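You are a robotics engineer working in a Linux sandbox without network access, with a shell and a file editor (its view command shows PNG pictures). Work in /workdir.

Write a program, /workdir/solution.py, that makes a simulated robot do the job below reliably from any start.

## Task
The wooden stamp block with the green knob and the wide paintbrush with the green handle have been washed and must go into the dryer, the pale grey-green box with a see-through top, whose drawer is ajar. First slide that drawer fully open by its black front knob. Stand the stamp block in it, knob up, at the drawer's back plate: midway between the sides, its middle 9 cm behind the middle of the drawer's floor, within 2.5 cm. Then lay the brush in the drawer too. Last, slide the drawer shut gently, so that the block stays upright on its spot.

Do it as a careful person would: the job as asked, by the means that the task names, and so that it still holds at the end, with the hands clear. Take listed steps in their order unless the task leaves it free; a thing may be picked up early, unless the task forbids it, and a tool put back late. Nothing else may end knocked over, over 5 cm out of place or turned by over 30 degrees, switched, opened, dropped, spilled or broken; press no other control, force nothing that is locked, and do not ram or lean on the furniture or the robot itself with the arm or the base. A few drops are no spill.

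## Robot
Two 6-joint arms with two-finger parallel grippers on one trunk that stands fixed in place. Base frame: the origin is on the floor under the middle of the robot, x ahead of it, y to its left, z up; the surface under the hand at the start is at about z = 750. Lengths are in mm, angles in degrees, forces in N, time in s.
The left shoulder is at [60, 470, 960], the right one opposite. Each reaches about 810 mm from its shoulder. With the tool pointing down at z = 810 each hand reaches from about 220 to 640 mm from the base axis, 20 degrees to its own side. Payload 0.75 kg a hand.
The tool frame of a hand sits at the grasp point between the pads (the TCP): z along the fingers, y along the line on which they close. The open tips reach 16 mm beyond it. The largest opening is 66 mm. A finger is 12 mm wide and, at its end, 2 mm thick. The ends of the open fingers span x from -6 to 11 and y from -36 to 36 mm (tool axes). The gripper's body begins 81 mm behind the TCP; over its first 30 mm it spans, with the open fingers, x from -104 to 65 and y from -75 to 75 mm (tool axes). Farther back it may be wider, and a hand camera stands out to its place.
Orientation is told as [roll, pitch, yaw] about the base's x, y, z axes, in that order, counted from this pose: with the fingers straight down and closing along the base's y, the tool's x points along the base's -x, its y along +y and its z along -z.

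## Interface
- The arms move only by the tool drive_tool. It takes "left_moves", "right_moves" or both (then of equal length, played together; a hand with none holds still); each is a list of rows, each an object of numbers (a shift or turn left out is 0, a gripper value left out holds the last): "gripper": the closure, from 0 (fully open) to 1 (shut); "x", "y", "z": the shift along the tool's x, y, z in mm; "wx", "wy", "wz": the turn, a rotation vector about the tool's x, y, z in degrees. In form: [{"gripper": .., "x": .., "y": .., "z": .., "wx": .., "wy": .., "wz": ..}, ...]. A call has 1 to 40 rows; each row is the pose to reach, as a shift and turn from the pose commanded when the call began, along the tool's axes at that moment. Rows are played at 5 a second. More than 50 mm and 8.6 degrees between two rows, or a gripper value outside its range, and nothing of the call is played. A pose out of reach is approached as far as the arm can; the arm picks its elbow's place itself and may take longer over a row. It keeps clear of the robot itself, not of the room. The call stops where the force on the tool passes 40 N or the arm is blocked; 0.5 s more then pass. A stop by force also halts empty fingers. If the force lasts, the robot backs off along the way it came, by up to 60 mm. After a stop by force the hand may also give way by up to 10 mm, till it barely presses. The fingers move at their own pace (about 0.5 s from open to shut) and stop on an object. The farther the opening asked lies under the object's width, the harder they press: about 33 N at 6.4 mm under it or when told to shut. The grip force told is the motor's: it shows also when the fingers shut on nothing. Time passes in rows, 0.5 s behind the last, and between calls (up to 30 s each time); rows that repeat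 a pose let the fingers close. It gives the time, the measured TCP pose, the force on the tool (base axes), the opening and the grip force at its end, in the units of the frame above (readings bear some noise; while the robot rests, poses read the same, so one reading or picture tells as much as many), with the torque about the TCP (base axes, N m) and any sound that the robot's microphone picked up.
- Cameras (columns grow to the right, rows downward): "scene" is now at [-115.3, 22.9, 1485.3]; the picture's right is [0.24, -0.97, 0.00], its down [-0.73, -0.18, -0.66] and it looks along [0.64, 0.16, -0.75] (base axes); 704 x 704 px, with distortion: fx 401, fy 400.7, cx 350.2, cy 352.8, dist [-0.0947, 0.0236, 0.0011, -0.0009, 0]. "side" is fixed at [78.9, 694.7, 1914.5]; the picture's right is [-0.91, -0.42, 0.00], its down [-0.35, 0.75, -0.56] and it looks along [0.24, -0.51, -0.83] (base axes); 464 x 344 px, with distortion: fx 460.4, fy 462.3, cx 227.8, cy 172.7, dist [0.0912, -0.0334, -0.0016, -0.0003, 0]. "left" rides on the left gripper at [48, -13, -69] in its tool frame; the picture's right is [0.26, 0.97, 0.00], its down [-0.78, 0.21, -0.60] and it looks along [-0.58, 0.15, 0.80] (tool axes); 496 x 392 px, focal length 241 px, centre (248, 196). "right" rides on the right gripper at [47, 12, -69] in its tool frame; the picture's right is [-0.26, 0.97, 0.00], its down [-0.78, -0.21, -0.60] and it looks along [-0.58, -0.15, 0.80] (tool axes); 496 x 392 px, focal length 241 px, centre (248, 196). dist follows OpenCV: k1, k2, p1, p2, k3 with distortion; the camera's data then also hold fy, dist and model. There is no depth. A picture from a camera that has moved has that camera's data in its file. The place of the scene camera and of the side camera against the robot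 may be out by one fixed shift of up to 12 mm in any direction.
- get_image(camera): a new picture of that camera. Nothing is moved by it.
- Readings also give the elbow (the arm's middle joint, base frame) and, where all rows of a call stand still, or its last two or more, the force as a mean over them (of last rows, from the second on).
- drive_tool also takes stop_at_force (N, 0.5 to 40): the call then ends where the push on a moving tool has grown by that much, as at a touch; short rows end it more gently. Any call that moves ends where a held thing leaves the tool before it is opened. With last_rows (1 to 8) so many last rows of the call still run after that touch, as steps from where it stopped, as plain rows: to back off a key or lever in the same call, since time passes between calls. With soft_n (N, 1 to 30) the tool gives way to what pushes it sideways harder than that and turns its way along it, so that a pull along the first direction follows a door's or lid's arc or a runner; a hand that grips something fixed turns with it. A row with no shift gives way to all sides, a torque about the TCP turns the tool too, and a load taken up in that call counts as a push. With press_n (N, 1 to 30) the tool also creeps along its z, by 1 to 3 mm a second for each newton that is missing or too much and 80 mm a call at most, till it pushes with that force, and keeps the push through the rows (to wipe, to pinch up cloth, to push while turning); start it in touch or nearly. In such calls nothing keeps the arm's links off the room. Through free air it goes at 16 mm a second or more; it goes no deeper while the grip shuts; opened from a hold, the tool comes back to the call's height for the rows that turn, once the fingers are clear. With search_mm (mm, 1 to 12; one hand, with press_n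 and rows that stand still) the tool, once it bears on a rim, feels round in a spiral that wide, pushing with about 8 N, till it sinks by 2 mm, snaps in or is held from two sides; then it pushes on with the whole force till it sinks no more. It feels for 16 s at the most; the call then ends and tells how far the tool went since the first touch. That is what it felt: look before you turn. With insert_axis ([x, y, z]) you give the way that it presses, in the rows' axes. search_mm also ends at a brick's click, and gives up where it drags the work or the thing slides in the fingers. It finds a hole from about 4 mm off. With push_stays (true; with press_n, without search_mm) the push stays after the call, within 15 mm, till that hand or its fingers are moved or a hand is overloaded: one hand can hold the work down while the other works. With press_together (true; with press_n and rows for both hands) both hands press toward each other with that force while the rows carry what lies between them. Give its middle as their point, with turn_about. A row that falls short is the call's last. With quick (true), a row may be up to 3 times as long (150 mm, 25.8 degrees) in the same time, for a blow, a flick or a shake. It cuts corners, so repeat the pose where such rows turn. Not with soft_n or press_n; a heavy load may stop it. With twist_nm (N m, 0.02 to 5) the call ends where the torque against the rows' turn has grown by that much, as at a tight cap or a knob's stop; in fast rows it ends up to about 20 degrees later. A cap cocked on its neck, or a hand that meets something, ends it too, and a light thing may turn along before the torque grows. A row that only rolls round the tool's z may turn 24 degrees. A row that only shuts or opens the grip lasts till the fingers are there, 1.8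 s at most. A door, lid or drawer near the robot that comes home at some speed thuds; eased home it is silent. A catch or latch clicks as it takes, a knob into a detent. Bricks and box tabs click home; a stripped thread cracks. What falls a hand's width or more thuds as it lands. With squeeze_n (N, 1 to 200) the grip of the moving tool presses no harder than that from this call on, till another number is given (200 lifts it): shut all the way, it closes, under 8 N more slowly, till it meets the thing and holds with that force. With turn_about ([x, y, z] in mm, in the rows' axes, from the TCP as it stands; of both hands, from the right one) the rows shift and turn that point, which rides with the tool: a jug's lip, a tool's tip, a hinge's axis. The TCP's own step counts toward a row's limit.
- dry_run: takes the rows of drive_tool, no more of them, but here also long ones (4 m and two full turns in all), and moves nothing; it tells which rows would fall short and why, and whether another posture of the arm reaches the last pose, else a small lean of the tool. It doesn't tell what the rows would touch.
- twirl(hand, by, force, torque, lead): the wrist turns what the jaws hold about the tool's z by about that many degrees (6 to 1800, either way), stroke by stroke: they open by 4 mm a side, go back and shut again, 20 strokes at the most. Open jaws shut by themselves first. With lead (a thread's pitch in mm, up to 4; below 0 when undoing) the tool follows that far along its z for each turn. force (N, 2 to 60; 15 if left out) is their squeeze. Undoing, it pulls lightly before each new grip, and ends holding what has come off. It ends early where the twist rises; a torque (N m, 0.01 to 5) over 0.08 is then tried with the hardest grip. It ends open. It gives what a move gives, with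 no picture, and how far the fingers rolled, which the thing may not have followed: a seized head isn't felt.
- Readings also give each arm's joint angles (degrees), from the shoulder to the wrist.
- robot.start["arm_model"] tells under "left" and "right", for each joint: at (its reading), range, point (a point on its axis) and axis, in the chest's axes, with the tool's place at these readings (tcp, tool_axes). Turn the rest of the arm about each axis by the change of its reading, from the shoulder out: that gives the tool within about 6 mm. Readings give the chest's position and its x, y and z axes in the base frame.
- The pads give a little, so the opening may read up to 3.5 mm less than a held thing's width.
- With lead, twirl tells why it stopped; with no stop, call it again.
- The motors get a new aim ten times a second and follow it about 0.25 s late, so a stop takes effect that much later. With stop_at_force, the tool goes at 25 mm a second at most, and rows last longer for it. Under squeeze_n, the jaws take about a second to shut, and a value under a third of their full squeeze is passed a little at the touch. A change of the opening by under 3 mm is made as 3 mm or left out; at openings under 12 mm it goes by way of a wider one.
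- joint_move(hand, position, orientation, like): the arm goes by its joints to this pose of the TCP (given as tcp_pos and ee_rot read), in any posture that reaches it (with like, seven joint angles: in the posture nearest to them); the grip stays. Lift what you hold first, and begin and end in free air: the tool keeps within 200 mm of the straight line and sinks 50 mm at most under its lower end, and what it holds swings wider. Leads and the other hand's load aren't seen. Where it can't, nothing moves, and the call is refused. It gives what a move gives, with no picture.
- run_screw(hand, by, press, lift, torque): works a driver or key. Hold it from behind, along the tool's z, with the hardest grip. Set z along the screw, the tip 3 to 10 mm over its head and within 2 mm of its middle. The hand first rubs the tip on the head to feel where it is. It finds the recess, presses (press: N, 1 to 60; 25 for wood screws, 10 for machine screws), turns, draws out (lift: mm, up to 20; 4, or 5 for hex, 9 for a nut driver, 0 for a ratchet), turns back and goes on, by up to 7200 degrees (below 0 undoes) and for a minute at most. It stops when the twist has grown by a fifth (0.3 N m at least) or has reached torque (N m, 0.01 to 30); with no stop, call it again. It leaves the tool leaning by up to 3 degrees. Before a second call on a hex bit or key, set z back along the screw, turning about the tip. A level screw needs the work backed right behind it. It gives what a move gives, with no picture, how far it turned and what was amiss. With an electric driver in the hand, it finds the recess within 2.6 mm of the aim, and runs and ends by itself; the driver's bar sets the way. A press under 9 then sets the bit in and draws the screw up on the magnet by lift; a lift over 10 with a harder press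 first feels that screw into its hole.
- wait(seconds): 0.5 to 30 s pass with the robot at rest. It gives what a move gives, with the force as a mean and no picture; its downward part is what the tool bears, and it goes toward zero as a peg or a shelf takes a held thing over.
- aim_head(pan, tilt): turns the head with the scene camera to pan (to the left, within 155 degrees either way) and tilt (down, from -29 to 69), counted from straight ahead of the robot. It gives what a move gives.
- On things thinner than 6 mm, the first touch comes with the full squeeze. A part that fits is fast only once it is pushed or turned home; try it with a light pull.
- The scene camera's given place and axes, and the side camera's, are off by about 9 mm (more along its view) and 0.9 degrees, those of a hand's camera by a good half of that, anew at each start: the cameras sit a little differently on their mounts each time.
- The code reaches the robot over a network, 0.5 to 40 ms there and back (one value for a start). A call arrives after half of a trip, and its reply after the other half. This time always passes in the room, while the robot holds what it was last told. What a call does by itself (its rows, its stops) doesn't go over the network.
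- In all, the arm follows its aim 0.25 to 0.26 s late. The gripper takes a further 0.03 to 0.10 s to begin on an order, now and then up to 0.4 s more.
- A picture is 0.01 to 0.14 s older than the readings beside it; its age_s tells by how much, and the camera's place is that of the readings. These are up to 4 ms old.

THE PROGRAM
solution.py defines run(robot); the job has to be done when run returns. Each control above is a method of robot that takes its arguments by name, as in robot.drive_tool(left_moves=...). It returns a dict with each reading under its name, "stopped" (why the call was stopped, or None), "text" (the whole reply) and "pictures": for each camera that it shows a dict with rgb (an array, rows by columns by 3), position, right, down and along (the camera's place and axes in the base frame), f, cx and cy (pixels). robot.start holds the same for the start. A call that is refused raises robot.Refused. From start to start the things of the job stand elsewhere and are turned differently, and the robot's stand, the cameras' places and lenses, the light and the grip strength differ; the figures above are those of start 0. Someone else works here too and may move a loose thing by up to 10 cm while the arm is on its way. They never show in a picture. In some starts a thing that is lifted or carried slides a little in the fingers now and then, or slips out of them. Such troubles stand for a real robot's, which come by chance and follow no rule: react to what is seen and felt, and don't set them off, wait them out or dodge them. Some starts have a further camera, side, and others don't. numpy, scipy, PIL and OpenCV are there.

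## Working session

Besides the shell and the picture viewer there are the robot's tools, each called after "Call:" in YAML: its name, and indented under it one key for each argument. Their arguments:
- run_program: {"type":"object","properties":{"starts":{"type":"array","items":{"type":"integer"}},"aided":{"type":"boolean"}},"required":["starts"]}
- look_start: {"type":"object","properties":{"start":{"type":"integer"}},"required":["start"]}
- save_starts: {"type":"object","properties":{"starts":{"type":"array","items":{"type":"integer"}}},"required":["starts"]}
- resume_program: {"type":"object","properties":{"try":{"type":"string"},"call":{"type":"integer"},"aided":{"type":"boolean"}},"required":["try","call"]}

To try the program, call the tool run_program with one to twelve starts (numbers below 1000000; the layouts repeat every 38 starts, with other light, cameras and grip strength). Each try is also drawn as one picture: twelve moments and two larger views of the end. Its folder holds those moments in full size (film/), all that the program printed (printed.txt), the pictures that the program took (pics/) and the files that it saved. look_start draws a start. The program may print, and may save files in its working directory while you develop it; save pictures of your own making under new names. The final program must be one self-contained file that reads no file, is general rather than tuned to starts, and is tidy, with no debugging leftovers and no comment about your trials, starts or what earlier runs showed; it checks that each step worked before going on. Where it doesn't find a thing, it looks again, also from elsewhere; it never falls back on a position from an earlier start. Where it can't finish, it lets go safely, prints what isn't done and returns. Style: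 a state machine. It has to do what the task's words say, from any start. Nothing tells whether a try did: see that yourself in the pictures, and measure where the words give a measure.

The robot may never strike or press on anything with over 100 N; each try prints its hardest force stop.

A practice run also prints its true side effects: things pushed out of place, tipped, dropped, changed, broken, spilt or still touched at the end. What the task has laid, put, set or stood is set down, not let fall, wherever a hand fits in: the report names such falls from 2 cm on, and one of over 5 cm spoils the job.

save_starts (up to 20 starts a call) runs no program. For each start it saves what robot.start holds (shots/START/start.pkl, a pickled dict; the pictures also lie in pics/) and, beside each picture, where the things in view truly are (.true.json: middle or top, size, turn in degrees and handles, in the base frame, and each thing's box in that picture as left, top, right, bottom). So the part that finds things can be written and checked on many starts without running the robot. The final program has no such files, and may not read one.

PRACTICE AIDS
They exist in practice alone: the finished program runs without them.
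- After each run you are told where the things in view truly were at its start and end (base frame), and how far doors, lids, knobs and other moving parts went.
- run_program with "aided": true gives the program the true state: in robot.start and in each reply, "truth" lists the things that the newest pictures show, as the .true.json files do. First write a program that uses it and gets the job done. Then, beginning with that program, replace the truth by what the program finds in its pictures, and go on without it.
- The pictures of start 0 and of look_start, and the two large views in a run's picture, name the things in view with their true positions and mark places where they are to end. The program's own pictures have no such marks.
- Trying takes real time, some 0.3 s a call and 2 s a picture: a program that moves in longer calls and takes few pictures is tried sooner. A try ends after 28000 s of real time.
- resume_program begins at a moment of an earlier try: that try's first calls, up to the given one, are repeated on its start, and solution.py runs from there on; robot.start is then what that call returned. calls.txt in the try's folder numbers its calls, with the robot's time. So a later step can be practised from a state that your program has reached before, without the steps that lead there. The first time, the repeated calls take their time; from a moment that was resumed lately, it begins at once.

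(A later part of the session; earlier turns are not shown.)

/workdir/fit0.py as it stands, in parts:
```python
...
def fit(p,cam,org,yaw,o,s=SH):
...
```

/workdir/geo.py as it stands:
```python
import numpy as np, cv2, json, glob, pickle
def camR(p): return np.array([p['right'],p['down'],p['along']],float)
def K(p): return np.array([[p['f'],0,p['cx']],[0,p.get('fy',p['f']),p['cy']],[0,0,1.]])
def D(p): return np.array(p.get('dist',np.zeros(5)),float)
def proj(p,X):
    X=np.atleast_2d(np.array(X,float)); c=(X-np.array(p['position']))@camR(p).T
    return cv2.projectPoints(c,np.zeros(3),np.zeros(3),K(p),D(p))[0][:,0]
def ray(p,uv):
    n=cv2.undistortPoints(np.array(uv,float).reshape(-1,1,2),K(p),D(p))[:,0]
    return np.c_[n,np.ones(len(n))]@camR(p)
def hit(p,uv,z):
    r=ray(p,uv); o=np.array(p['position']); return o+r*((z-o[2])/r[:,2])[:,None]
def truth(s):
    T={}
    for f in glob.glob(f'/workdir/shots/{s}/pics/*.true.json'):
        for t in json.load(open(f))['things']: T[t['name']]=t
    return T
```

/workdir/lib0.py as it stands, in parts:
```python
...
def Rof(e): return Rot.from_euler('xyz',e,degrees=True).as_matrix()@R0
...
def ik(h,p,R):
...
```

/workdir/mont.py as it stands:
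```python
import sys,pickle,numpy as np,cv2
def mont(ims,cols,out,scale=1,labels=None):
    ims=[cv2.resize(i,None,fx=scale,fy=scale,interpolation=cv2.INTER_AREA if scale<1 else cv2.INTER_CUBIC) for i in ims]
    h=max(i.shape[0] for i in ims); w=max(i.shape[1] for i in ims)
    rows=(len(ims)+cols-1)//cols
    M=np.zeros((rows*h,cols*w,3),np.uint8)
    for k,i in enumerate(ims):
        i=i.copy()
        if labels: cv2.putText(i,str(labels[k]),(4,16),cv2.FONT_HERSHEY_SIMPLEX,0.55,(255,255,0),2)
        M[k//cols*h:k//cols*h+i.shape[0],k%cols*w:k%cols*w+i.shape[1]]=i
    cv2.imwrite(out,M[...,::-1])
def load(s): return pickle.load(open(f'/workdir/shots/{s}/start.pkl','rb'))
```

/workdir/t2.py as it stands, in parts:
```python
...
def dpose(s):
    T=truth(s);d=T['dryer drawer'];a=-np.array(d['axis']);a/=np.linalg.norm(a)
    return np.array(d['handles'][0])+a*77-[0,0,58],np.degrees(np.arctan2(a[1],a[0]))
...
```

Call:
run_program:
  starts: [0,6,16,36]
  aided: true

```text
start 0: the program ran to its end; ended at 61 s after 63 calls; force stops 0; side effects: none; picture: runs/004_start0/film.png
truly, at the start (base frame, mm): dryer drawer middle [637.0, 185.0, 782.0], slid to 50.0 (shut 0.0, open 205.0); rubber stamp middle [325.0, 196.0, 783.0], turned -90.0 degrees; dryer tray top [682.0, 185.0, 765.0], turned -90.0 degrees; wide brush middle [318.0, 2.0, 756.0], turned -2.0 degrees; gesso cup middle [520.0, -20.0, 771.0], turned -90.0 degrees; gesso pump middle [659.0, -115.0, 923.0], slid to -0.0 (shut 0.0, open 13.0); mixing cup middle [620.0, -15.0, 771.0], turned -90.0 degrees; practice canvas board middle [535.0, -245.0, 752.0], turned -86.0 degrees; gesso bottle middle [670.0, -115.0, 820.0], turned -90.0 degrees
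truly, at the end (base frame, mm): dryer drawer middle [637.0, 185.0, 782.0], slid to 50.0 (shut 0.0, open 205.0); rubber stamp middle [325.0, 196.0, 783.0], turned -90.0 degrees; dryer tray top [682.0, 185.0, 765.0], turned -90.0 degrees; wide brush middle [318.0, 2.0, 756.0], turned -2.0 degrees; gesso cup middle [520.0, -20.0, 771.0], turned -90.0 degrees; mixing cup middle [620.0, -15.0, 771.0], turned -90.0 degrees; gesso pump middle [659.0, -115.0, 923.0], slid to -0.0 (shut 0.0, open 13.0); gesso bottle middle [670.0, -115.0, 820.0], turned -90.0 degrees; practice canvas board middle [535.0, -245.0, 752.0], turned -86.0 degrees; mixer power button middle [768.0, -30.0, 784.0], slid to -0.0 (shut 0.0, open 2.0); paint dryer middle [760.0, 185.0, 802.0], turned -90.0 degrees; mixer cup middle [820.0, -30.0, 832.0], slid to -0.0 (shut 0.0, open 4.0); mixer counterweight middle [820.0, -30.0, 820.0], turned to 0.0 degrees (shut 0.0, open 360.0); paint mixer middle [820.0, -30.0, 783.0], turned -90.0 degrees; dryer dial middle [863.0, 100.0, 861.0], turned to 0.0 degrees (shut 0.0, open 180.0); blue paint pot lid middle [780.0, -180.0, 779.0], turned -90.0 degrees
truly, parts that move: dryer drawer slides from 0 (shut) to 205 (open) mm: 50 at the start, 50 to 50 on the way, 50 at the end; gesso pump slides from 0 (shut) to 13 (open) mm: -0 at the start, -0 to -0 on the way, -0 at the end; wheel head turns from 0 (shut) to 360 (open) degrees: -0 at the start, -0 to -0 on the way, -0 at the end; mixer power button slides from 0 (shut) to 2 (open) mm: -0 at the start, -0 to -0 on the way, -0 at the end; dryer dial turns from 0 (shut) to 180 (open) degrees: 0 at the start, 0 to 0 on the way, 0 at the end; mixer cup slides from 0 (shut) to 4 (open) mm: -0 at the start, -0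 to -0 on the way, -0 at the end; mixer counterweight turns from 0 (shut) to 360 (open) degrees: 0 at the start, 0 to 0 on the way, 0 at the end
269.5 945.8] [ -1.8 -11.8 -29.3] got [405.6, 268.3, 945.6] [-1.8, -11.6, -29.4] F [6.4, -4.8, 3.4] w 65.9 0.2 t 28.6 None []
left cmd [344.4  78.5 965.3] [ -2.5 -13.4  35. ] got [344.0, 82.7, 967.0] [-2.4, -13.5, 34.9] F [-9.3, 17.1, -4.8] w 65.9 0.1 t 31.3 None []
left cmd [353.9  24.8 965.6] [  1.9 -18.   36.6] got [353.3, 27.4, 967.4] [1.9, -18.4, 36.4] F [-10.9, 24.6, -6.8] w 65.9 0.1 t 32.5 None []
left cmd [444.4 175.2 986.9] [0.  9.2 0.5] got [443.8, 174.4, 982.1] [0.5, 9.6, 0.9] F [-13.7, 8.4, -7.3] w 65.9 0.0 t 34.6 None []
left cmd [311.  293.5 906.7] [ -8.5 -29.6  -9.4] got [312.1, 294.5, 903.6] [-8.3, -29.2, -9.4] F [10.5, -8.3, -1.2] w 65.9 0.1 t 36.7 None []
left cmd [389.9  82.9 942.1] [ -1.4 -18.3  31.9] got [391.8, 84.6, 944.3] [-1.2, -18.6, 31.9] F [-10.8, 17.3, -3.1] w 65.9 0.0 t 39.1 None []
left cmd [ 421.9  169.7 1017.8] [0.6 4.2 6.3] got [422.0, 168.6, 1005.9] [1.7, 5.2, 6.3] F [-4.7, 2.2, -7.4] w 65.9 0.1 t 40.8 None []
left cmd [424.5  83.  919.9] [  2.1 -14.2  33.2] got [424.1, 84.4, 921.8] [2.3, -14.1, 33.2] F [-14.4, 18.6, -2.7] w 65.9 0.1 t 42.6 None []
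left cmd [ 300.  450. 1050.] [0. 0. 0.] got [301.4, 448.7, 1047.1] [-0.4, 0.6, -0.1] F [6.2, -1.7, -2.9] w 65.9 0.2 t 45.9 None []
right cmd [ 330.  -50. 1000.] [0. 0. 0.] got [328.5, -53.0, 1004.9] [0.6, -0.1, 0.0] F [-10.5, -16.9, -6.7] w 65.9 0.0 t 48.9 None []
right cmd [372.    6.8 946.7] [ -2.2 -23.8  47. ] got [370.8, 8.0, 954.7] [-1.9, -24.4, 46.8] F [-2.6, -2.8, 2.6] w 65.9 0.2 t 51.2 None []
right cmd [369.4  70.9 923.8] [ -5.  -27.   38.4] got [370.8, 69.3, 929.2] [-4.9, -27.4, 38.4] F [-10.9, -22.9, -3.4] w 65.9 0.0 t 52.5 None []
right cmd [393.8  47.3 911.9] [ -2.3 -18.9  48.6] got [392.5, 48.1, 917.2] [-2.2, -19.7, 48.4] F [-13.9, -23.0, -3.1] w 65.9 0.0 t 53.7 None []
right cmd [306.4  40.6 903. ] [  9.6 -32.2  22.5] got [306.2, 39.5, 888.8] [8.0, -31.2, 23.1] F [7.6, 19.4, -4.0] w 65.9 0.1 t 55.2 None []
right cmd [364.5  18.4 955. ] [  0.  -16.5  39.1] got [361.8, 17.9, 961.6] [0.2, -17.3, 39.2] F [-11.6, -19.1, -4.1] w 65.9 0.1 t 56.8 None []
right cmd [369.2  98.2 916.6] [  5.6 -23.4  20.8] got [370.2, 96.3, 923.1] [5.8, -23.7, 21.0] F [-12.7, -29.2, -4.6] w 65.9 0.1 t 58.1 None []
right cmd [314.8  60.7 904.8] [ -5.3 -32.8  31.8] got [315.0, 58.8, 888.3] [-6.7, -31.7, 32.4] F [7.2, 24.1, -3.6] w 65.9 0.0 t 59.5 None []
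right cmd [421.2  52.1 902.4] [ -4.3 -25.2  48.8] got [419.9, 53.3, 908.6] [-4.2, -25.6, 48.8] F [-2.7, -2.6, 3.3] w 65.9 0.0 t 61.0 None []

start 6: the program ran to its end; ended at 61 s after 63 calls; force stops 0; side effects: none; picture: runs/004_start6/film.png
truly, at the start (base frame, mm): dryer drawer middle [586.0, 185.0, 782.0], slid to 50.0 (shut 0.0, open 205.0); rubber stamp middle [248.0, 175.0, 783.0], turned -90.0 degrees; dryer tray top [632.0, 185.0, 765.0], turned -90.0 degrees; wide brush middle [332.0, -76.0, 756.0], turned 151.0 degrees; gesso cup middle [470.0, -20.0, 771.0], turned -90.0 degrees; gesso pump middle [609.0, -115.0, 923.0], slid to -0.0 (shut 0.0, open 13.0); mixing cup middle [570.0, -15.0, 771.0], turned -90.0 degrees; practice canvas board middle [485.0, -245.0, 752.0], turned -86.0 degrees; gesso bottle middle [620.0, -115.0, 820.0], turned -90.0 degrees
truly, at the end (base frame, mm): dryer drawer middle [586.0, 185.0, 782.0], slid to 50.0 (shut 0.0, open 205.0); rubber stamp middle [248.0, 175.0, 783.0], turned -90.0 degrees; dryer tray top [632.0, 185.0, 765.0], turned -90.0 degrees; wide brush middle [332.0, -76.0, 756.0], turned 151.0 degrees; gesso cup middle [470.0, -20.0, 771.0], turned -90.0 degrees; mixing cup middle [570.0, -15.0, 771.0], turned -90.0 degrees; gesso pump middle [609.0, -115.0, 923.0], slid to -0.0 (shut 0.0, open 13.0); gesso bottle middle [620.0, -115.0, 820.0], turned -90.0 degrees; practice canvas board middle [485.0, -245.0, 752.0], turned -86.0 degrees
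truly, parts that move: dryer drawer slides from 0 (shut) to 205 (open) mm: 50 at the start, 50 to 50 on the way, 50 at the end; gesso pump slides from 0 (shut) to 13 (open) mm: -0 at the start, -0 to -0 on the way, -0 at the end; wheel head turns from 0 (shut) to 360 (open) degrees: -0 at the start, -0 to -0 on the way, -0 at the end; mixer power button slides from 0 (shut) to 2 (open) mm: -0 at the start, -0 to -0 on the way, -0 at the end; mixer cup slides from 0 (shut) to 4 (open) mm: -0 at the start, -0 to -0 on the way, -0 at the end; mixer counterweight turns from 0 (shut) to 360 (open) degrees: 0 at the start, 0 to 0 on the way, 0 at the end
[355.4 269.5 945.8] [ -1.8 -11.8 -29.3] got [355.2, 269.3, 944.3] [-1.4, -11.4, -29.3] F [8.4, -7.7, 3.6] w 66.0 0.1 t 28.9 None []
left cmd [294.4  78.5 965.3] [ -2.5 -13.4  35. ] got [293.9, 81.6, 963.7] [-2.0, -13.8, 34.9] F [-7.2, 18.2, -4.7] w 66.0 0.1 t 31.6 None []
left cmd [303.9  24.8 965.6] [  1.9 -18.   36.6] got [303.6, 27.5, 964.2] [2.3, -18.5, 36.3] F [-9.4, 24.6, -5.9] w 66.0 0.1 t 32.8 None []
left cmd [394.4 175.2 986.9] [0.  9.2 0.5] got [393.3, 174.6, 974.0] [1.4, 10.0, 0.9] F [-7.2, 5.0, -8.3] w 66.0 0.1 t 34.9 None []
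left cmd [261.  293.5 906.7] [ -8.5 -29.6  -9.4] got [263.1, 295.1, 903.2] [-7.7, -29.2, -9.3] F [9.6, -10.4, 0.2] w 66.0 0.0 t 37.1 None []
left cmd [339.9  82.9 942.1] [ -1.4 -18.3  31.9] got [341.0, 86.4, 941.4] [-1.0, -18.9, 31.7] F [-8.4, 17.3, -3.2] w 66.0 0.1 t 39.4 None []
left cmd [ 371.9  169.7 1017.8] [0.6 4.2 6.3] got [370.6, 169.2, 1002.9] [2.5, 5.2, 6.5] F [-3.2, 1.4, -9.9] w 66.0 0.1 t 41.1 None []
left cmd [374.5  83.  919.9] [  2.1 -14.2  33.2] got [371.8, 86.3, 921.2] [2.8, -14.3, 33.0] F [-11.2, 18.9, -1.7] w 66.0 0.0 t 42.9 None []
left cmd [ 300.  450. 1050.] [0. 0. 0.] got [299.4, 447.9, 1045.2] [0.1, 1.1, 0.0] F [0.0, -0.8, -8.3] w 66.0 0.0 t 46.2 None []
right cmd [ 330.  -50. 1000.] [0. 0. 0.] got [329.0, -53.4, 1004.6] [0.5, -0.1, -0.1] F [-11.2, -16.6, -5.7] w 66.0 0.0 t 49.1 None []
right cmd [322.    6.8 946.7] [ -2.2 -23.8  47. ] got [322.4, 6.1, 933.9] [-2.3, -22.2, 46.6] F [9.0, 18.1, -0.7] w 66.0 0.0 t 51.5 None []
right cmd [298.   90.  910.9] [ -3.9 -20.8  26.1] got [299.0, 88.0, 915.9] [-3.6, -21.1, 26.2] F [-7.7, -26.8, -2.9] w 66.0 0.0 t 53.0 None []
right cmd [319.4  70.9 923.8] [ -5.  -27.   38.4] got [317.6, 69.7, 906.0] [-6.2, -25.5, 38.8] F [8.9, 24.7, -1.6] w 66.0 0.0 t 54.1 None []
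right cmd [343.8  47.3 911.9] [ -2.3 -18.9  48.6] got [342.8, 44.8, 896.4] [-2.9, -17.6, 48.7] F [1.0, 4.4, -5.9] w 66.0 0.0 t 55.3 None []
right cmd [256.4  40.6 903. ] [  9.6 -32.2  22.5] got [257.9, 40.0, 891.5] [8.0, -31.5, 23.0] F [4.5, 18.4, -4.2] w 66.0 0.0 t 56.9 None []
right cmd [314.5  18.4 955. ] [  0.  -16.5  39.1] got [314.9, 17.4, 960.4] [0.5, -17.2, 38.9] F [-8.4, -17.5, -4.0] w 66.0 0.0 t 58.4 None []
right cmd [378.   27.1 952.7] [ -2.8 -12.3  47.9] got [378.2, 28.2, 958.5] [-2.5, -12.7, 47.7] F [-14.6, -24.3, -7.3] w 66.0 0.1 t 59.7 None []
right cmd [296.7  71.6 942. ] [ -5.2 -18.8  31.3] got [299.9, 71.1, 946.9] [-4.7, -19.1, 31.1] F [-7.9, -24.6, -3.8] w 66.0 0.1 t 61.3 None []

start 16: the program ran to its end; ended at 60 s after 63 calls; force stops 0; side effects: none; picture: runs/004_start16/film.png
truly, at the start (base frame, mm): dryer drawer middle [636.0, 135.0, 782.0], slid to 50.0 (shut 0.0, open 205.0); rubber stamp middle [318.0, 135.0, 783.0], turned -90.0 degrees; dryer tray top [682.0, 135.0, 765.0], turned -90.0 degrees; wide brush middle [442.0, -38.0, 756.0], turned -100.0 degrees; gesso cup middle [520.0, -70.0, 771.0], turned -90.0 degrees; gesso pump middle [659.0, -165.0, 923.0], slid to -0.0 (shut 0.0, open 13.0); mixing cup middle [620.0, -65.0, 771.0], turned -90.0 degrees
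truly, at the end (base frame, mm): dryer drawer middle [636.0, 135.0, 782.0], slid to 50.0 (shut 0.0, open 205.0); rubber stamp middle [318.0, 135.0, 783.0], turned -90.0 degrees; dryer tray top [682.0, 135.0, 765.0], turned -90.0 degrees; wide brush middle [442.0, -38.0, 756.0], turned -100.0 degrees; gesso cup middle [520.0, -70.0, 771.0], turned -90.0 degrees; mixing cup middle [620.0, -65.0, 771.0], turned -90.0 degrees; gesso pump middle [659.0, -165.0, 923.0], slid to -0.0 (shut 0.0, open 13.0); gesso bottle middle [670.0, -165.0, 820.0], turned -90.0 degrees; practice canvas board middle [535.0, -295.0, 752.0], turned -86.0 degrees
truly, parts that move: dryer drawer slides from 0 (shut) to 205 (open) mm: 50 at the start, 50 to 50 on the way, 50 at the end; gesso pump slides from 0 (shut) to 13 (open) mm: -0 at the start, -0 to -0 on the way, -0 at the end; wheel head turns from 0 (shut) to 360 (open) degrees: -0 at the start, -0 to -0 on the way, -0 at the end; mixer power button slides from 0 (shut) to 2 (open) mm: -0 at the start, -0 to -0 on the way, -0 at the end; dryer dial turns from 0 (shut) to 180 (open) degrees: 0 at the start, 0 to 0 on the way, 0 at the end; mixer cup slides from 0 (shut) to 4 (open) mm: -0 at the start, -0 to -0 on the way, -0 at the end; mixer counterweight turns from 0 (shut) to 360 (open) degrees: 0 at the start, 0 to 0 on the way, 0 at the end
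.5 965.3] [ -2.5 -13.4  35. ] got [344.3, 30.1, 966.3] [-2.4, -13.8, 35.1] F [-11.8, 22.3, -5.5] w 66.0 0.1 t 28.5 None []
left cmd [444.4 125.2 986.9] [0.  9.2 0.5] got [443.8, 124.9, 987.2] [0.2, 9.2, 0.7] F [-25.0, 19.3, -10.0] w 66.0 0.1 t 30.5 None []
left cmd [311.  243.5 906.7] [ -8.5 -29.6  -9.4] got [312.9, 243.1, 903.7] [-8.0, -29.2, -9.4] F [10.9, -9.9, -1.7] w 66.0 0.0 t 32.6 None []
left cmd [389.9  32.9 942.1] [ -1.4 -18.3  31.9] got [390.4, 35.8, 942.7] [-1.4, -18.6, 31.9] F [-13.1, 24.5, -5.1] w 66.0 0.0 t 35.1 None []
left cmd [ 421.9  119.7 1017.8] [0.6 4.2 6.3] got [422.4, 118.9, 1000.0] [2.3, 5.2, 6.6] F [-4.8, 3.5, -8.9] w 66.0 0.1 t 36.9 None []
left cmd [424.5  33.  919.9] [  2.1 -14.2  33.2] got [424.2, 33.3, 919.5] [2.3, -14.1, 32.9] F [-19.3, 28.6, -6.4] w 66.0 0.0 t 38.6 None []
left cmd [399.6  66.2 917.7] [ -2.9 -15.4  26.4] got [400.4, 66.3, 902.0] [-0.8, -15.2, 26.2] F [14.9, -21.8, -0.4] w 66.0 0.1 t 39.8 None []
left cmd [398.9  46.7 966.5] [-0.5 -2.4 30.5] got [397.8, 45.7, 967.6] [-0.4, -2.6, 30.4] F [-18.5, 23.6, -8.0] w 66.0 0.0 t 41.1 None []
left cmd [ 300.  450. 1050.] [0. 0. 0.] got [302.1, 448.9, 1048.4] [-0.4, 0.0, 0.1] F [12.1, -1.7, 5.0] w 66.0 0.1 t 44.7 None []
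right cmd [ 330.  -50. 1000.] [0. 0. 0.] got [328.8, -53.4, 1002.0] [0.5, 0.1, 0.1] F [-11.6, -20.0, -9.6] w 66.0 0.1 t 47.6 None []
right cmd [372.  -43.2 946.7] [ -2.2 -23.8  47. ] got [370.8, -42.4, 936.1] [-2.1, -22.5, 46.9] F [11.3, 17.9, 1.0] w 66.0 0.1 t 50.0 None []
right cmd [348.   40.  910.9] [ -3.9 -20.8  26.1] got [348.5, 38.6, 914.2] [-3.6, -21.0, 26.3] F [-10.5, -24.6, -3.9] w 66.0 0.0 t 51.5 None []
right cmd [369.4  20.9 923.8] [ -5.  -27.   38.4] got [367.9, 21.5, 910.4] [-5.4, -25.6, 38.2] F [10.6, 22.9, 0.1] w 66.0 0.0 t 52.7 None []
right cmd [393.8  -2.7 911.9] [ -2.3 -18.9  48.6] got [390.6, -2.8, 908.1] [-2.2, -18.6, 48.6] F [-9.4, -13.6, -4.7] w 66.0 0.1 t 53.8 None []
right cmd [306.4  -9.4 903. ] [  9.6 -32.2  22.5] got [308.3, -9.4, 892.8] [8.4, -31.5, 23.0] F [7.2, 17.2, -1.9] w 66.0 0.1 t 55.4 None []
right cmd [364.5 -31.6 955. ] [  0.  -16.5  39.1] got [363.0, -32.4, 958.3] [0.2, -16.7, 39.3] F [-11.6, -17.6, -4.8] w 66.0 0.1 t 57.0 None []
right cmd [428.  -22.9 952.7] [ -2.8 -12.3  47.9] got [426.2, -22.4, 955.9] [-2.5, -12.5, 47.8] F [-18.4, -23.2, -7.1] w 66.0 0.1 t 58.3 None []
right cmd [346.7  21.6 942. ] [ -5.2 -18.8  31.3] got [347.6, 21.5, 928.9] [-6.0, -17.6, 31.7] F [13.0, 26.5, 2.3] w 66.0 0.0 t 59.9 None []

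start 36: the program ran to its end; ended at 63 s after 63 calls; force stops 0; side effects: none; picture: runs/004_start36/film.png
truly, at the start (base frame, mm): dryer drawer middle [637.0, 333.0, 782.0], slid to 50.0 (shut 0.0, open 205.0); rubber stamp middle [423.0, 130.0, 783.0], turned -45.0 degrees; dryer tray top [670.0, 366.0, 765.0], turned -45.0 degrees; wide brush middle [442.0, -76.0, 756.0], turned 117.0 degrees
truly, at the end (base frame, mm): dryer drawer middle [637.0, 333.0, 782.0], slid to 50.0 (shut 0.0, open 205.0); rubber stamp middle [423.0, 130.0, 783.0], turned -45.0 degrees; dryer tray top [670.0, 366.0, 765.0], turned -45.0 degrees; wide brush middle [442.0, -76.0, 756.0], turned 117.0 degrees; gesso cup middle [700.0, 106.0, 771.0], turned -45.0 degrees; pen drawer middle [613.0, -37.0, 667.0], slid to 0.0 (shut 0.0, open 300.0); mixing cup middle [767.0, 180.0, 771.0], turned -45.0 degrees
truly, parts that move: dryer drawer slides from 0 (shut) to 205 (open) mm: 50 at the start, 50 to 50 on the way, 50 at the end; pen drawer slides from 0 (shut) to 300 (open) mm: 0 at the start, 0 to 0 on the way, 0 at the end; gesso pump slides from 0 (shut) to 13 (open) mm: -0 at the start, -0 to -0 on the way, -0 at the end; mixer power button slides from 0 (shut) to 2 (open) mm: -0 at the start, -0 to -0 on the way, -0 at the end; dryer dial turns from 0 (shut) to 180 (open) degrees: 0 at the start, 0 to 0 on the way, 0 at the end; mixer cup slides from 0 (shut) to 4 (open) mm: -0 at the start, -0 to -0 on the way, -0 at the end; mixer counterweight turns from 0 (shut) to 360 (open) degrees: 0 at the start, 0 to 0 on the way, 0 at the end; dryer fan turns from 0 (shut) to 360 (open) degrees: 0 at the start, 0 to 0 on the way, 0 at the end
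209.1 1004.5] [-0.7  5.6 18.7] got [444.3, 210.3, 1003.1] [-0.6, 5.2, 18.4] F [-15.4, 9.2, -6.5] w 66.1 0.0 t 29.4 None []
left cmd [420.1 267.7 989.7] [-1.4  6.2 24.8] got [420.6, 265.0, 981.1] [-0.1, 7.0, 24.7] F [16.2, -6.9, 2.9] w 66.1 0.1 t 30.8 None []
left cmd [344.3 260.  952.3] [  1.2 -18.4   4.6] got [344.4, 258.6, 945.9] [2.2, -17.6, 4.3] F [11.2, -8.0, 0.2] w 66.1 0.1 t 32.6 None []
left cmd [477.1 154.7 911.2] [ -0.5 -12.4  52.5] got [476.5, 154.2, 912.7] [-0.2, -12.8, 52.0] F [-15.9, 13.5, -2.3] w 66.1 0.1 t 34.8 None []
left cmd [399.4 166.6 967.7] [  1.  -15.2  31. ] got [401.5, 167.6, 955.8] [2.7, -15.1, 30.9] F [12.4, -13.2, 1.4] w 66.1 0.0 t 36.3 None []
left cmd [534.  179.4 933.6] [ 1.6  6.9 66.2] got [531.8, 178.7, 932.1] [1.7, 6.6, 65.8] F [-24.0, 12.9, -5.2] w 66.1 0.1 t 38.3 None []
left cmd [466.4 205.  977.2] [-0.5  7.4 28.7] got [468.0, 204.5, 963.4] [1.0, 8.4, 29.4] F [18.9, -10.8, 1.3] w 66.1 0.1 t 40.2 None []
left cmd [471.7 139.3 901.9] [ -3.4 -26.   59.6] got [472.7, 140.6, 902.2] [-3.1, -26.1, 59.4] F [-14.0, 16.6, -1.2] w 66.1 0.0 t 42.4 None []
left cmd [ 300.  450. 1050.] [0. 0. 0.] got [301.6, 450.6, 1047.0] [-0.2, 0.4, -0.1] F [6.8, -1.6, -0.9] w 66.1 0.0 t 45.6 None []
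right cmd [ 330.  -50. 1000.] [0. 0. 0.] got [327.7, -54.1, 1003.8] [0.4, 0.1, 0.1] F [-11.1, -18.2, -7.8] w 66.1 0.2 t 48.5 None []
right cmd [497.6   1.5 903. ] [  9.6 -32.2  67.5] got [495.5, 1.7, 907.1] [9.8, -32.5, 67.4] F [-22.3, -17.2, -2.3] w 66.1 0.1 t 51.4 None []
right cmd [388.1 102.2 932.4] [ -1.9 -29.1  43.1] got [389.9, 99.0, 936.3] [-1.7, -29.2, 43.1] F [-13.7, -28.5, -4.9] w 66.1 0.0 t 53.4 None []
right cmd [454.7  56.3 908. ] [ -2.6 -31.1  64.1] got [454.8, 56.2, 893.0] [-2.0, -29.6, 63.8] F [10.0, 13.9, -0.7] w 66.1 0.0 t 54.8 None []
right cmd [389.   83.1 914.9] [  2.3 -25.9  36.3] got [392.0, 81.2, 907.4] [2.1, -25.2, 36.4] F [-7.9, -18.2, -4.2] w 66.1 0.0 t 56.3 None []
right cmd [490.2  22.6 904.8] [ -5.3 -32.8  76.8] got [488.0, 23.7, 903.6] [-4.7, -32.6, 76.7] F [-7.2, -5.4, 0.4] w 66.1 0.1 t 58.3 None []
right cmd [383.4 102.4 934.6] [  6.5 -24.8  37.1] got [384.6, 102.1, 940.9] [6.6, -24.9, 37.3] F [-15.5, -29.0, -4.8] w 66.1 0.0 t 60.3 None []
right cmd [467.3  34.1 945.1] [ -6.6 -23.6  66.7] got [464.6, 34.9, 925.1] [-5.7, -21.9, 66.4] F [-4.8, -7.3, -8.7] w 66.1 0.0 t 61.8 None []
right cmd [414.9  58.6 947.4] [ -4.3 -23.5  56.7] got [417.5, 59.4, 928.1] [-4.1, -21.9, 56.8] F [17.9, 26.9, 2.6] w 66.1 0.0 t 63.0 None []
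```

```bash
cd /workdir; sed -i 's/^SH=.*/SH=dict(pu=-6.8,pk=-1.0,pw=134.2,pb=9.6,pt=102.,bar=102.,wf=21.,wb=199.3,ww=114.1,ku=-21.,kr=12.)/' fit0.py; cat > t3.py <<'E'
from mont import *
from fit0 import *
from t2 import dpose
from lib0 import Rof,ik
np.set_printoptions(suppress=True,precision=1,linewidth=200)
out=[]
for s in (0,6,16,36):
    L=pickle.load(open(f'runs/004_start{s}/log.pkl','rb'));o,y=dpose(s);Z=Rot.from_euler('z',y,degrees=True).as_matrix()
    for e in L:
        f=fit(e['pic'],e['cam'],o,y,50);h=e['cam'];st=e['state']
        if not f or f['inl']<100 or f['rms']>.3: continue
        E=Z@Rot.from_rotvec(f['x'][:3],degrees=True).as_matrix()@Z.T; c=Z@f['c']+o
        p=np.array(st[h+'_tcp_pos']);R=Rof(st[h+'_ee_rot']);pt=c+E@(p-e['pic']['position'])
        w=Rot.from_matrix(E).as_rotvec(degrees=True);q=np.array(st[h+'_joint angles'])
        out.append(dict(s=s,h=h,q=q,p=p,R=R,w=w,dp=pt-p,dc=c-e['pic']['position'],cmd=e['cmd']))
        if s in(0,16): print(s,h,e['tag'],f['inl'],'w',w,'wtool',R.T@w,'dp',pt-p,'q',q[[0,1,3,4,5,6]],'off',(q-ik(h,*e['cmd']))[[0,1,3,4,5,6]])
pickle.dump(out,open('cal.pkl','wb'))
E
python3 t3.py
```

```text
0 left c0 171 w [-4.8 -0.   0.9] wtool [ 4.4  0.4 -2.2] dp [-3.1 -9.2  0.2] q [ 52.1   2.8 107.  -12.1  59.4  63.5] off [ 0.2 -0.5 -0.7 -0.2  0.6  0.4]
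0 left c1 184 w [-4.6 -0.7  1.3] wtool [ 4.3 -1.3 -1.9] dp [ -1.5 -10.4   0.4] q [ 46.1   3.  105.3  -5.4  64.1  41.2] off [ 0.3  1.1  0.4  0.  -0.   0.2]
0 left c2 132 w [-4.2 -1.5  1.8] wtool [ 2.2 -3.5 -2.4] dp [ -0.9 -12.7   1.5] q [ 38.8   3.  112.   -4.9  54.2   7.2] off [ 0.4  0.5 -0.5 -0.2  0.3  0.6]
0 left c3 123 w [-4.4 -0.5  1. ] wtool [ 3.9  2.2 -0.4] dp [-0.3 -7.6 -2.5] q [ 43.4  33.6  43.    8.  104.1  82. ] off [-0.1 -0.6  0.6 -0.4 -0.4 -0.2]
0 left c4 172 w [-4.6 -1.2  1.4] wtool [ 4.5 -1.3 -1.4] dp [ 0.1 -8.5 -0.7] q [38.8 21.6 82.8 -1.  75.9 37.5] off [ 0.2  1.6 -0.5  0.3  0.4  0.4]
0 left c5 138 w [-4.5  1.3 -0.3] wtool [ 3.5  2.9 -1.2] dp [-7.1 -0.5 -9.4] q [ 67.9  27.7  85.3 -29.5  74.5  98.5] off [-0.4 -0.5  0.3 -0.1 -0.  -0.4]
0 left c6 132 w [-4.5  1.6 -0.2] wtool [ 3.   3.4 -1.5] dp [-7.5 -2.4 -7.2] q [ 70.2  23.8  88.1 -29.5  72.3 106.7] off [-0.2  1.7 -0.4 -0.3  0.4  0.1]
0 left c7 139 w [-4.5 -0.8  1.2] wtool [ 4.6  0.8 -0.7] dp [ 0.5 -8.8 -1.5] q [40.9 25.7 59.   6.6 97.2 61.7] off [ 0.2 -0.6  0.6 -0.2 -0.4  0.2]
0 left c8 177 w [-4.2 -1.6  1.9] wtool [ 3.5 -2.6 -2.2] dp [  0.6 -10.5   1.1] q [ 36.    4.  109.4  -0.8  60.1  22.2] off [ 0.1  1.5 -0.7  0.3  0.4 -0.1]
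0 left c9 177 w [-4.8 -0.4  1.1] wtool [ 3.7 -1.6 -2.7] dp [ -3.3 -11.2  -1.6] q [ 49.3 -10.1 130.3 -20.   44.5  46.3] off [-0.3  1.  -0.5  0.3  0.3 -0.6]
0 left c10 162 w [-4.5 -1.2  1.6] wtool [ 3.8 -1.7 -2.6] dp [-0.1 -9.2  1.1] q [ 40.8   5.3 113.7  -8.7  47.9  40.7] off [ 0.4 -0.6  0.5 -0.2 -0.3  0.5]
0 left c11 174 w [-4.3 -1.8  1.8] wtool [ 2.  -3.4 -3. ] dp [ -0.2 -10.4   2.6] q [ 37.2  -7.6 133.6 -11.9  31.8  18.8] off [ 0.5  1.1 -0.7 -0.2  0.4  1. ]
0 left c12 175 w [-4.7 -0.3  1.1] wtool [ 4.  -1.3 -2.4] dp [ -3.5 -11.6  -0.8] q [ 50.4   5.2 108.6 -14.7  55.4  43.3] off [-0.2 -0.5  0.5 -0.3 -0.2 -0.2]
0 left c13 181 w [-4.3 -1.5  1. ] wtool [ 3.1 -3.3 -1. ] dp [  0.3 -11.6   0. ] q [33.4  4.5 91.5 -0.3 85.7  4.7] off [ 0.3  0.5  0.7 -0.3 -0.3  0.2]
0 left c14 160 w [-3.9 -2.1  1.9] wtool [ 2.  -3.8 -2.2] dp [ 2.2 -9.   3.2] q [ 29.3   4.4 107.8   2.2  56.3  -1.3] off [ 0.1  0.3 -0.4 -0.   0.4 -0. ]
0 left c15 122 w [-4.8  0.7  0.4] wtool [ 3.4  3.2 -1.4] dp [-4.8 -6.7 -3. ] q [ 59.4  24.1  75.2 -13.8  79.5  96.3] off [-0.2 -0.8  0.9  0.  -0.1 -0.3]
0 left c16 137 w [-4.8  0.9 -0.3] wtool [ 3.3  3.5 -0.6] dp [-4.9 -5.  -4.7] q [ 63.1  41.9  45.5 -17.9  97.3  98.2] off [ 0.1 -0.8  1.2 -0.3 -0.3 -0.1]
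0 left c17 146 w [-4.4 -1.3  1.2] wtool [ 4.6 -1.2 -0.5] dp [ 0.2 -8.2 -2.7] q [35.4 32.7 57.5  5.3 97.8 36.6] off [ 0.1  0.5 -0.  -0.1 -0.   0.4]
0 left c18 160 w [-4.6 -1.5  1.6] wtool [ 3.  -2.7 -3.1] dp [ 1.4 -8.5  1.8] q [ 39.1 -15.9 144.8 -17.4  22.4  41.9] off [-0.4  0.7 -0.1  0.5 -0.2 -0.7]
0 left c19 131 w [-4.9  0.5  0.1] wtool [ 3.6  3.  -1.4] dp [-4.3 -5.5 -3. ] q [ 56.5  30.6  69.9 -18.9  78.4  91.8] off [-0.1  0.1 -0.4 -0.2  0.5 -0.3]
0 left c20 168 w [-4.5 -1.   0.9] wtool [ 4.7 -0.5 -0.5] dp [-0.1 -7.8 -1.8] q [38.7 26.7 62.6  2.5 95.6 45. ] off [ 0.1  1.3  0.1 -0.   0.  -0. ]
0 left c21 127 w [-5.   0.   0.3] wtool [ 3.9  2.8 -1.2] dp [-3.6 -4.8 -3.4] q [ 52.   38.9  59.  -14.3  83.5  87.2] off [-0.  -0.2  0.1  0.1  0.4 -0.1]
0 right c0 160 w [-3.4 -4.1  4.8] wtool [ 2.8 -0.5 -6.6] dp [-6.9 -4.9  4.2] q [59.4 28.7 72.5 -8.5 55.6 16.3] off [ 0.1 -0.6 -0.3  0.1  0.4  0.1]
0 right c1 150 w [-3.6 -4.3  4.1] wtool [ 3.  -1.7 -6. ] dp [-9.4 -0.6  4.4] q [ 65.2  42.9  53.5 -18.6  62.2  33.6] off [-0.2 -0.7  0.4  0.  -0.1 -0.2]
0 right c2 137 w [-3.4 -4.   4.3] wtool [ 3.5 -0.4 -5.8] dp [-7.4 -3.2  4.8] q [59.2 44.3 51.  -6.3 65.9 12.7] off [ 0.2 -0.8  0.5 -0.2 -0.4  0.3]
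0 right c3 175 w [-3.1 -4.9  5.6] wtool [ 1.2 -2.3 -7.7] dp [-9.4 -1.6  0.7] q [ 69.9  30.3  85.6 -26.2  39.   61.4] off [ 0.1  1.7 -0.4 -0.1  0.6  0.1]
0 right c4 171 w [-3.1 -3.9  4.6] wtool [ 3.3 -1.  -5.8] dp [-5.8 -4.4  5.2] q [60.3 34.4 59.8 -6.3 69.7 22.4] off [ 0.2 -1.2  1.  -0.1 -0.5  0.1]
0 right c5 155 w [-3.4 -4.4  3.8] wtool [ 2.8 -2.3 -5.6] dp [-9.1 -0.4  4.1] q [ 64.9  51.8  37.  -12.5  70.2  44.6] off [-0.2 -1.2  1.2  0.1 -0.4 -0.6]
0 right c6 172 w [-3.4 -4.6  4.5] wtool [ 2.1 -2.8 -6.4] dp [-11.    2.6   3.1] q [ 72.6  38.6  70.9 -31.6  54.1  57.2] off [ 0.   1.7 -0.2 -0.2  0.2  0.1]
0 right c7 144 w [-3.6 -4.2  4.4] wtool [ 3.1 -0.5 -6.3] dp [-8.5 -3.4  3.6] q [58.1 45.1 52.8 -9.7 57.8 13.6] off [ 0.2 -0.6 -0.1 -0.1  0.3  0.2]
16 left c0 150 w [-1.9  0.9  1.9] wtool [ 1.2  1.  -2.3] dp [ 1.1 -0.6 -3.2] q [ 56.4   9.7  97.8 -12.3  62.4  67.3] off [ 0.1 -0.8 -0.3  0.1  0.4  0. ]
16 left c1 180 w [-1.7  0.6  1.9] wtool [ 1.5  0.3 -2.2] dp [ 1.3 -0.9 -3.9] q [51.   9.7 97.  -6.3 66.1 46.2] off [ 0.2  1.   0.9 -0.1 -0.5  0.1]
16 left c2 141 w [-1.6  0.3  2.3] wtool [ 1.  -0.5 -2.5] dp [ 1.7 -2.9 -3.3] q [ 44.4   9.4 104.5  -5.8  56.6  13.1] off [ 0.   1.2 -0.4  0.1  0.4  0.1]
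16 left c3 162 w [-1.8  0.5  1.8] wtool [ 1.8  0.4 -1.9] dp [ 2.1 -0.2 -3.3] q [43.5 26.2 73.3 -1.6 79.5 41.5] off [ 0.3 -0.4  0.4 -0.2  0.1 -0.1]
16 left c4 132 w [-1.9  0.7  1. ] wtool [ 0.9  1.4 -1.5] dp [ 1.   6.1 -7.8] q [ 70.2  36.9  69.6 -28.4  81.4  97. ] off [-0.1 -0.4  0.5 -0.  -0.  -0.3]
16 left c5 122 w [-1.7  0.9  1.1] wtool [ 0.5  1.5 -1.6] dp [ 0.6  4.4 -7.5] q [ 72.3  33.3  72.7 -28.4  78.7 105. ] off [-0.1  2.2 -0.9 -0.1  0.7 -0.4]
16 left c6 131 w [-1.7  0.6  1.4] wtool [ 1.6  1.1 -1.3] dp [ 1.8  0.5 -4.2] q [ 45.   36.1  41.3   6.9 104.2  66.8] off [ 0.2 -0.3 -0.  -0.2  0.1  0.3]
16 left c7 173 w [-1.7  0.3  2.2] wtool [ 1.4 -0.2 -2.4] dp [ 1.7 -2.1 -3. ] q [ 42.2   9.5 102.2  -1.9  62.   28.9] off [ 0.2  1.5 -0.7  0.1  0.4  0.2]
16 left c8 171 w [-1.9  0.6  2. ] wtool [ 1.1  0.1 -2.6] dp [ 1.6 -1.3 -5.8] q [ 55.4  -2.7 122.4 -21.4  46.8  52.8] off [-0.4  1.2 -0.6  0.6  0.2 -0.9]
16 left c9 149 w [-1.9  0.4  2.1] wtool [ 1.3  0.1 -2.6] dp [ 2.2  0.2 -4.1] q [ 46.3  10.9 105.7 -10.1  51.3  46.6] off [ 0.3 -0.7  0.5 -0.4  0.1  0.4]
16 left c10 178 w [-1.8  0.3  2.3] wtool [ 0.7 -0.5 -2.8] dp [ 2.2 -2.1 -3.1] q [ 44.7  -1.8 127.2 -16.5  34.1  29.3] off [ 0.1  1.1 -0.6  0.3  0.5  0.1]
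16 left c11 178 w [-1.8  0.6  1.8] wtool [ 1.3  0.3 -2.3] dp [ 1.7 -1.  -4.6] q [ 55.1  12.   99.2 -15.2  59.1  47.6] off [ 0.  -0.6  0.6 -0.4 -0.1  0.1]
16 left c12 195 w [-1.5  0.3  1.8] wtool [ 1.5 -0.4 -1.7] dp [ 1.9 -3.5 -3.9] q [39.  10.6 84.1  0.3 87.5 10.4] off [-0.   0.9  0.8  0.2 -0.3  0. ]
16 left c13 164 w [-1.6  0.2  2.3] wtool [ 1.  -0.7 -2.5] dp [ 2.4 -2.9 -1.9] q [ 35.8  10.  101.6   0.8  57.5   6. ] off [ 0.1  1.2 -0.3  0.2  0.2 -0. ]
16 left c14 114 w [-1.9  0.9  1.4] wtool [ 0.7  1.7 -1.6] dp [ 0.2  1.  -4.2] q [ 62.4  34.7  57.8 -13.9  87.   97.8] off [ 0.  -0.2  0.3 -0.3  0.2  0.1]
16 left c15 151 w [-1.8  0.4  1.4] wtool [ 2.   0.4 -1.1] dp [ 2.1  0.8 -3.6] q [ 39.7  41.5  41.    6.  104.7  41.5] off [ 0.1  0.1 -0.3 -0.1  0.4  0.2]
16 left c16 156 w [-2.1  0.7  2. ] wtool [ 0.9 -0.1 -2.9] dp [ 2.3 -0.7 -3.7] q [ 48.5  -9.  138.  -27.2  25.4  59.1] off [-0.2  0.8 -0.5  0.3  0.3 -0.3]
16 left c17 121 w [-2.   0.7  1.2] wtool [ 0.9  1.6 -1.6] dp [ 0.9  2.7 -5. ] q [ 59.4  40.2  53.4 -18.6  85.7  92.4] off [-0.1 -0.6  1.1 -0.2 -0.4  0.1]
16 left c18 145 w [-1.7  0.4  1.5] wtool [ 1.8  0.7 -1.3] dp [ 1.8 -0.3 -4. ] q [ 43.1  35.9  48.3   2.5 101.   49.9] off [ 0.1  1.7  0.5 -0.3 -0.3  0.2]
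16 left c19 121 w [-2.2  0.5  1. ] wtool [ 1.3  1.6 -1.2] dp [ 0.9  3.9 -4.4] q [ 55.1  52.1  35.  -14.2  94.7  87.3] off [-0.   0.1  0.   0.   0.1 -0.3]
16 left c20 118 w [-2.   0.6  1.5] wtool [ 1.1  1.4 -1.9] dp [ 0.8  3.  -4.7] q [ 55.5  35.9  68.3 -15.6  73.3  85.7] off [ 0.   2.4 -1.1 -0.   0.8  0.1]
16 left c21 127 w [-1.9  0.7  1.5] wtool [ 1.2  1.5 -1.6] dp [ 1.2  0.8 -3.2] q [52.4 40.5 46.2 -2.5 92.7 82.6] off [ 0.2  0.  -0.2 -0.2  0.3  0. ]
16 right c0 163 w [ 1.6 -0.7  0.9] wtool [-0.9 -1.7 -0.6] dp [ 9.1 10.8 -4. ] q [56.1 22.4 85.8 -7.4 50.1 13.3] off [ 0.1  1.3 -0.4  0.2  0.4  0.1]
16 right c1 182 w [ 1.2 -0.2  1.1] wtool [-1.3 -0.7 -0.6] dp [ 9.   9.1 -6.1] q [ 65.8  40.2  59.5 -17.4  67.1  45.1] off [-0.2 -0.7  0.7  0.2 -0.4 -0.4]
16 right c2 142 w [ 0.9 -0.5  0.4] wtool [-0.6 -1.  -0.1] dp [ 7.9 15.5 -4.3] q [ 63.2  34.6  71.5 -19.3  54.2  34.8] off [ 0.1  1.6 -0.6  0.1  0.6  0.4]
16 right c3 138 w [ 1.5 -0.7  0.5] wtool [-0.6 -1.6 -0.3] dp [ 8.2 14.6 -4.5] q [56.3 34.7 69.8 -5.4 57.5 10.2] off [ 0.2  0.   0.5  0.2 -0.2  0.1]
16 right c4 179 w [ 1.4 -0.2  1.3] wtool [-1.7 -0.7 -0.6] dp [10.5  6.1 -4.9] q [ 67.3  22.3  98.5 -27.8  33.1  61.8] off [-0.1  1.5 -0.7  0.2  0.3 -0.4]
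16 right c5 180 w [ 1.6 -0.5  1. ] wtool [-1.2 -1.4 -0.7] dp [ 8.6 10.2 -5.1] q [57.1 25.3 75.4 -5.5 63.3 19.6] off [ 0.  -0.7  0.4  0.1 -0.  -0.2]
16 right c6 164 w [ 1.7 -0.5  1.1] wtool [-1.  -1.7 -0.8] dp [ 7.9 11.1 -4.8] q [51.9 39.2 51.5 -3.4 77.1  4.7] off [ 0.1 -0.4  0.   0.3  0.2  0. ]
16 right c7 194 w [ 1.3 -0.2  1. ] wtool [-1.2 -0.9 -0.6] dp [ 7.9 10.4 -6.6] q [ 64.7  37.9  60.2 -15.4  70.9  37.5] off [-0.1  1.6 -0.4  0.1  0.2 -0.5]
```

```bash
cd /workdir; cat > t4.py <<'E'
import pickle,numpy as np
from scipy.spatial.transform import Rotation as Rot
from scipy.optimize import least_squares
np.set_printoptions(suppress=True,precision=2,linewidth=200)
C=pickle.load(open('cal.pkl','rb'))
MM=np.array([[0,0,1.],[0,1,0],[-1,0,0]])
def r(a,d): return Rot.from_euler(a,d,degrees=True).as_matrix()
def fk(h,q):
    sg=1 if h=='right' else -1
    S=np.array([60,-470*sg,960.]);R1=r('z',sg*q[0]);R2=R1@r('y',q[1]);E=S+R2@[59.5,0,300];R3=R2@r('y',q[2]-90);W=E+R3@[300,0,0]
    R4=R3@r('x',sg*q[3]);R5=R4@r('y',q[4]);R6=R5@r('x',sg*q[5]);p=W+R6@[199.7,0,0]
    ax=[np.array([0,0,sg]),R1[:,1],R1[:,1],sg*R3[:,0],R4[:,1],sg*R5[:,0]];pt=[S,S,E,W,W,W]
    ms=[(1,(S+E)/2+R2@[0,0,40],.8),(2,E+R3@[130,0,0],.75),(4,W+R6@[70,0,0],.9)]
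    tq=np.array([sum(m*9.81*np.cross((c-pt[j])/1000,[0,0,-1])@ax[j] for k,c,m in ms if k>=j or k==4) for j in range(6)])
    return p,R6@MM,tq
cam=np.array([47.6,-12.5,-69.5])
for s in(0,6,16,36):
  for h in('left','right'):
    D=[c for c in C if c['s']==s and c['h']==h]
    for mode in(0,1):
        def res(x):
            o=[]
            for c in D:
                q=c['q'][[0,1,3,4,5,6]];p,R,tq=fk(h,q)
                p2,R2,_=fk(h,q+x[:6]+mode*np.r_[0,x[12:16],0]*tq)
                k=cam*[1,1 if h=='left' else -1,1]
                dc=p2+R2@(k+x[6:9])-p-R@k; w=Rot.from_matrix(R2@Rot.from_rotvec(x[9:12],degrees=True).as_matrix()@R.T).as_rotvec(degrees=True)
                o.append(np.r_[(dc-c['dc'])/1,(w-c['w'])/.2])
            return np.r_[np.ravel(o),x[:6]/4,x[6:9]/3,x[9:12]/.4,x[12:]/[.5,.5,2,2]]
        o=least_squares(res,np.zeros(16),loss='soft_l1');e=o.fun[:-16].reshape(-1,6)
        print(s,h,len(D),mode,o.x[:6],o.x[6:9],o.x[9:12],o.x[12:],'res',e[:,:3].std().round(2),(e[:,3:].std()*.2).round(2))
E
python3 t4.py
```

```text
0 left 22 0 [ 0.19 -1.62  2.15  2.8  -4.27  0.91] [-3.08  1.54  3.31] [-0.14 -0.06 -0.02] [0. 0. 0. 0.] res 2.14 0.2
0 left 22 1 [ 0.23 -2.75  2.96  2.68 -4.06  0.97] [-3.11  1.55  5.21] [-0.12  0.08 -0.02] [ 0.14 -0.25 -0.08  0.55] res 1.96 0.2
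0 right 8 0 [ 1.33  0.57 -0.68 -4.09  0.98 -3.04] [ 5.58  1.66 -6.6 ] [ 0.   -0.38 -0.04] [0. 0. 0. 0.] res 1.5 0.12
0 right 8 1 [ 1.35  0.51  1.36 -4.2   1.17 -3.  ] [ 6.02  1.75 -6.19] [-0.09 -0.35 -0.04] [ 0.01 -0.58  0.15 -0.34] res 1.37 0.12
6 left 18 0 [ 0.14 -0.19 -0.2  -0.08  0.45  3.87] [ 4.54 -5.98  1.25] [0.21 0.22 0.  ] [0. 0. 0. 0.] res 1.03 0.11
6 left 18 1 [ 0.17 -0.27  0.87 -0.03  0.41  3.89] [ 4.56 -5.75  1.5 ] [0.14 0.28 0.  ] [ 0.01 -0.32 -0.71 -0.11] res 0.99 0.11
6 right 7 0 [-0.82  0.58 -0.46  0.78  0.49 -0.98] [ 1.52 -6.9   5.18] [-0.66 -0.2   0.03] [0. 0. 0. 0.] res 1.17 0.13
6 right 7 1 [-0.91  1.47 -0.19  0.76  0.67 -1.04] [ 1.9  -6.4   3.79] [-0.72 -0.26  0.03] [-0.08 -0.11  0.19 -1.35] res 1.08 0.13
16 left 22 0 [-0.25 -0.54  0.83  1.5  -1.27  1.31] [-3.22  1.72  4.29] [-0.07  0.04 -0.03] [0. 0. 0. 0.] res 1.26 0.15
16 left 22 1 [-0.24 -0.45  0.94  1.6  -1.44  1.33] [-3.22  2.05  3.94] [-0.18  0.08 -0.03] [-0.01 -0.02 -1.2   0.07] res 1.3 0.13
16 right 8 0 [-0.19  0.63 -0.5   0.76 -1.48 -1.09] [-5.5  -0.03  5.8 ] [ 0.01 -0.35 -0.02] [0. 0. 0. 0.] res 1.94 0.21
16 right 8 1 [-0.23  1.26  0.25  0.8  -1.3  -1.1 ] [-5.04  0.2   4.78] [-0.01 -0.29 -0.02] [-0.06 -0.24 -0.83 -1.71] res 1.91 0.2
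36 left 21 0 [-0.94  0.74 -1.4   1.22  2.1   0.52] [-0.54  1.79 -0.21] [-0.27  0.22 -0.03] [0. 0. 0. 0.] res 1.03 0.11
36 left 21 1 [-0.93  1.17 -0.67  1.28  1.99  0.54] [-0.42  2.41 -0.53] [-0.35  0.23 -0.03] [-0.05 -0.24 -0.62 -0.56] res 0.9 0.11
36 right 8 0 [-0.7  -1.24  2.26  2.48 -1.37 -1.65] [-3.19 -0.63  4.26] [ 0.6  -0.48 -0.01] [0. 0. 0. 0.] res 1.38 0.18
36 right 8 1 [-0.71 -1.18  1.56  2.47 -1.34 -1.65] [-2.78 -0.55  4.19] [ 0.59 -0.36 -0.01] [-0.    0.15 -0.58 -0.33] res 1.4 0.18
```

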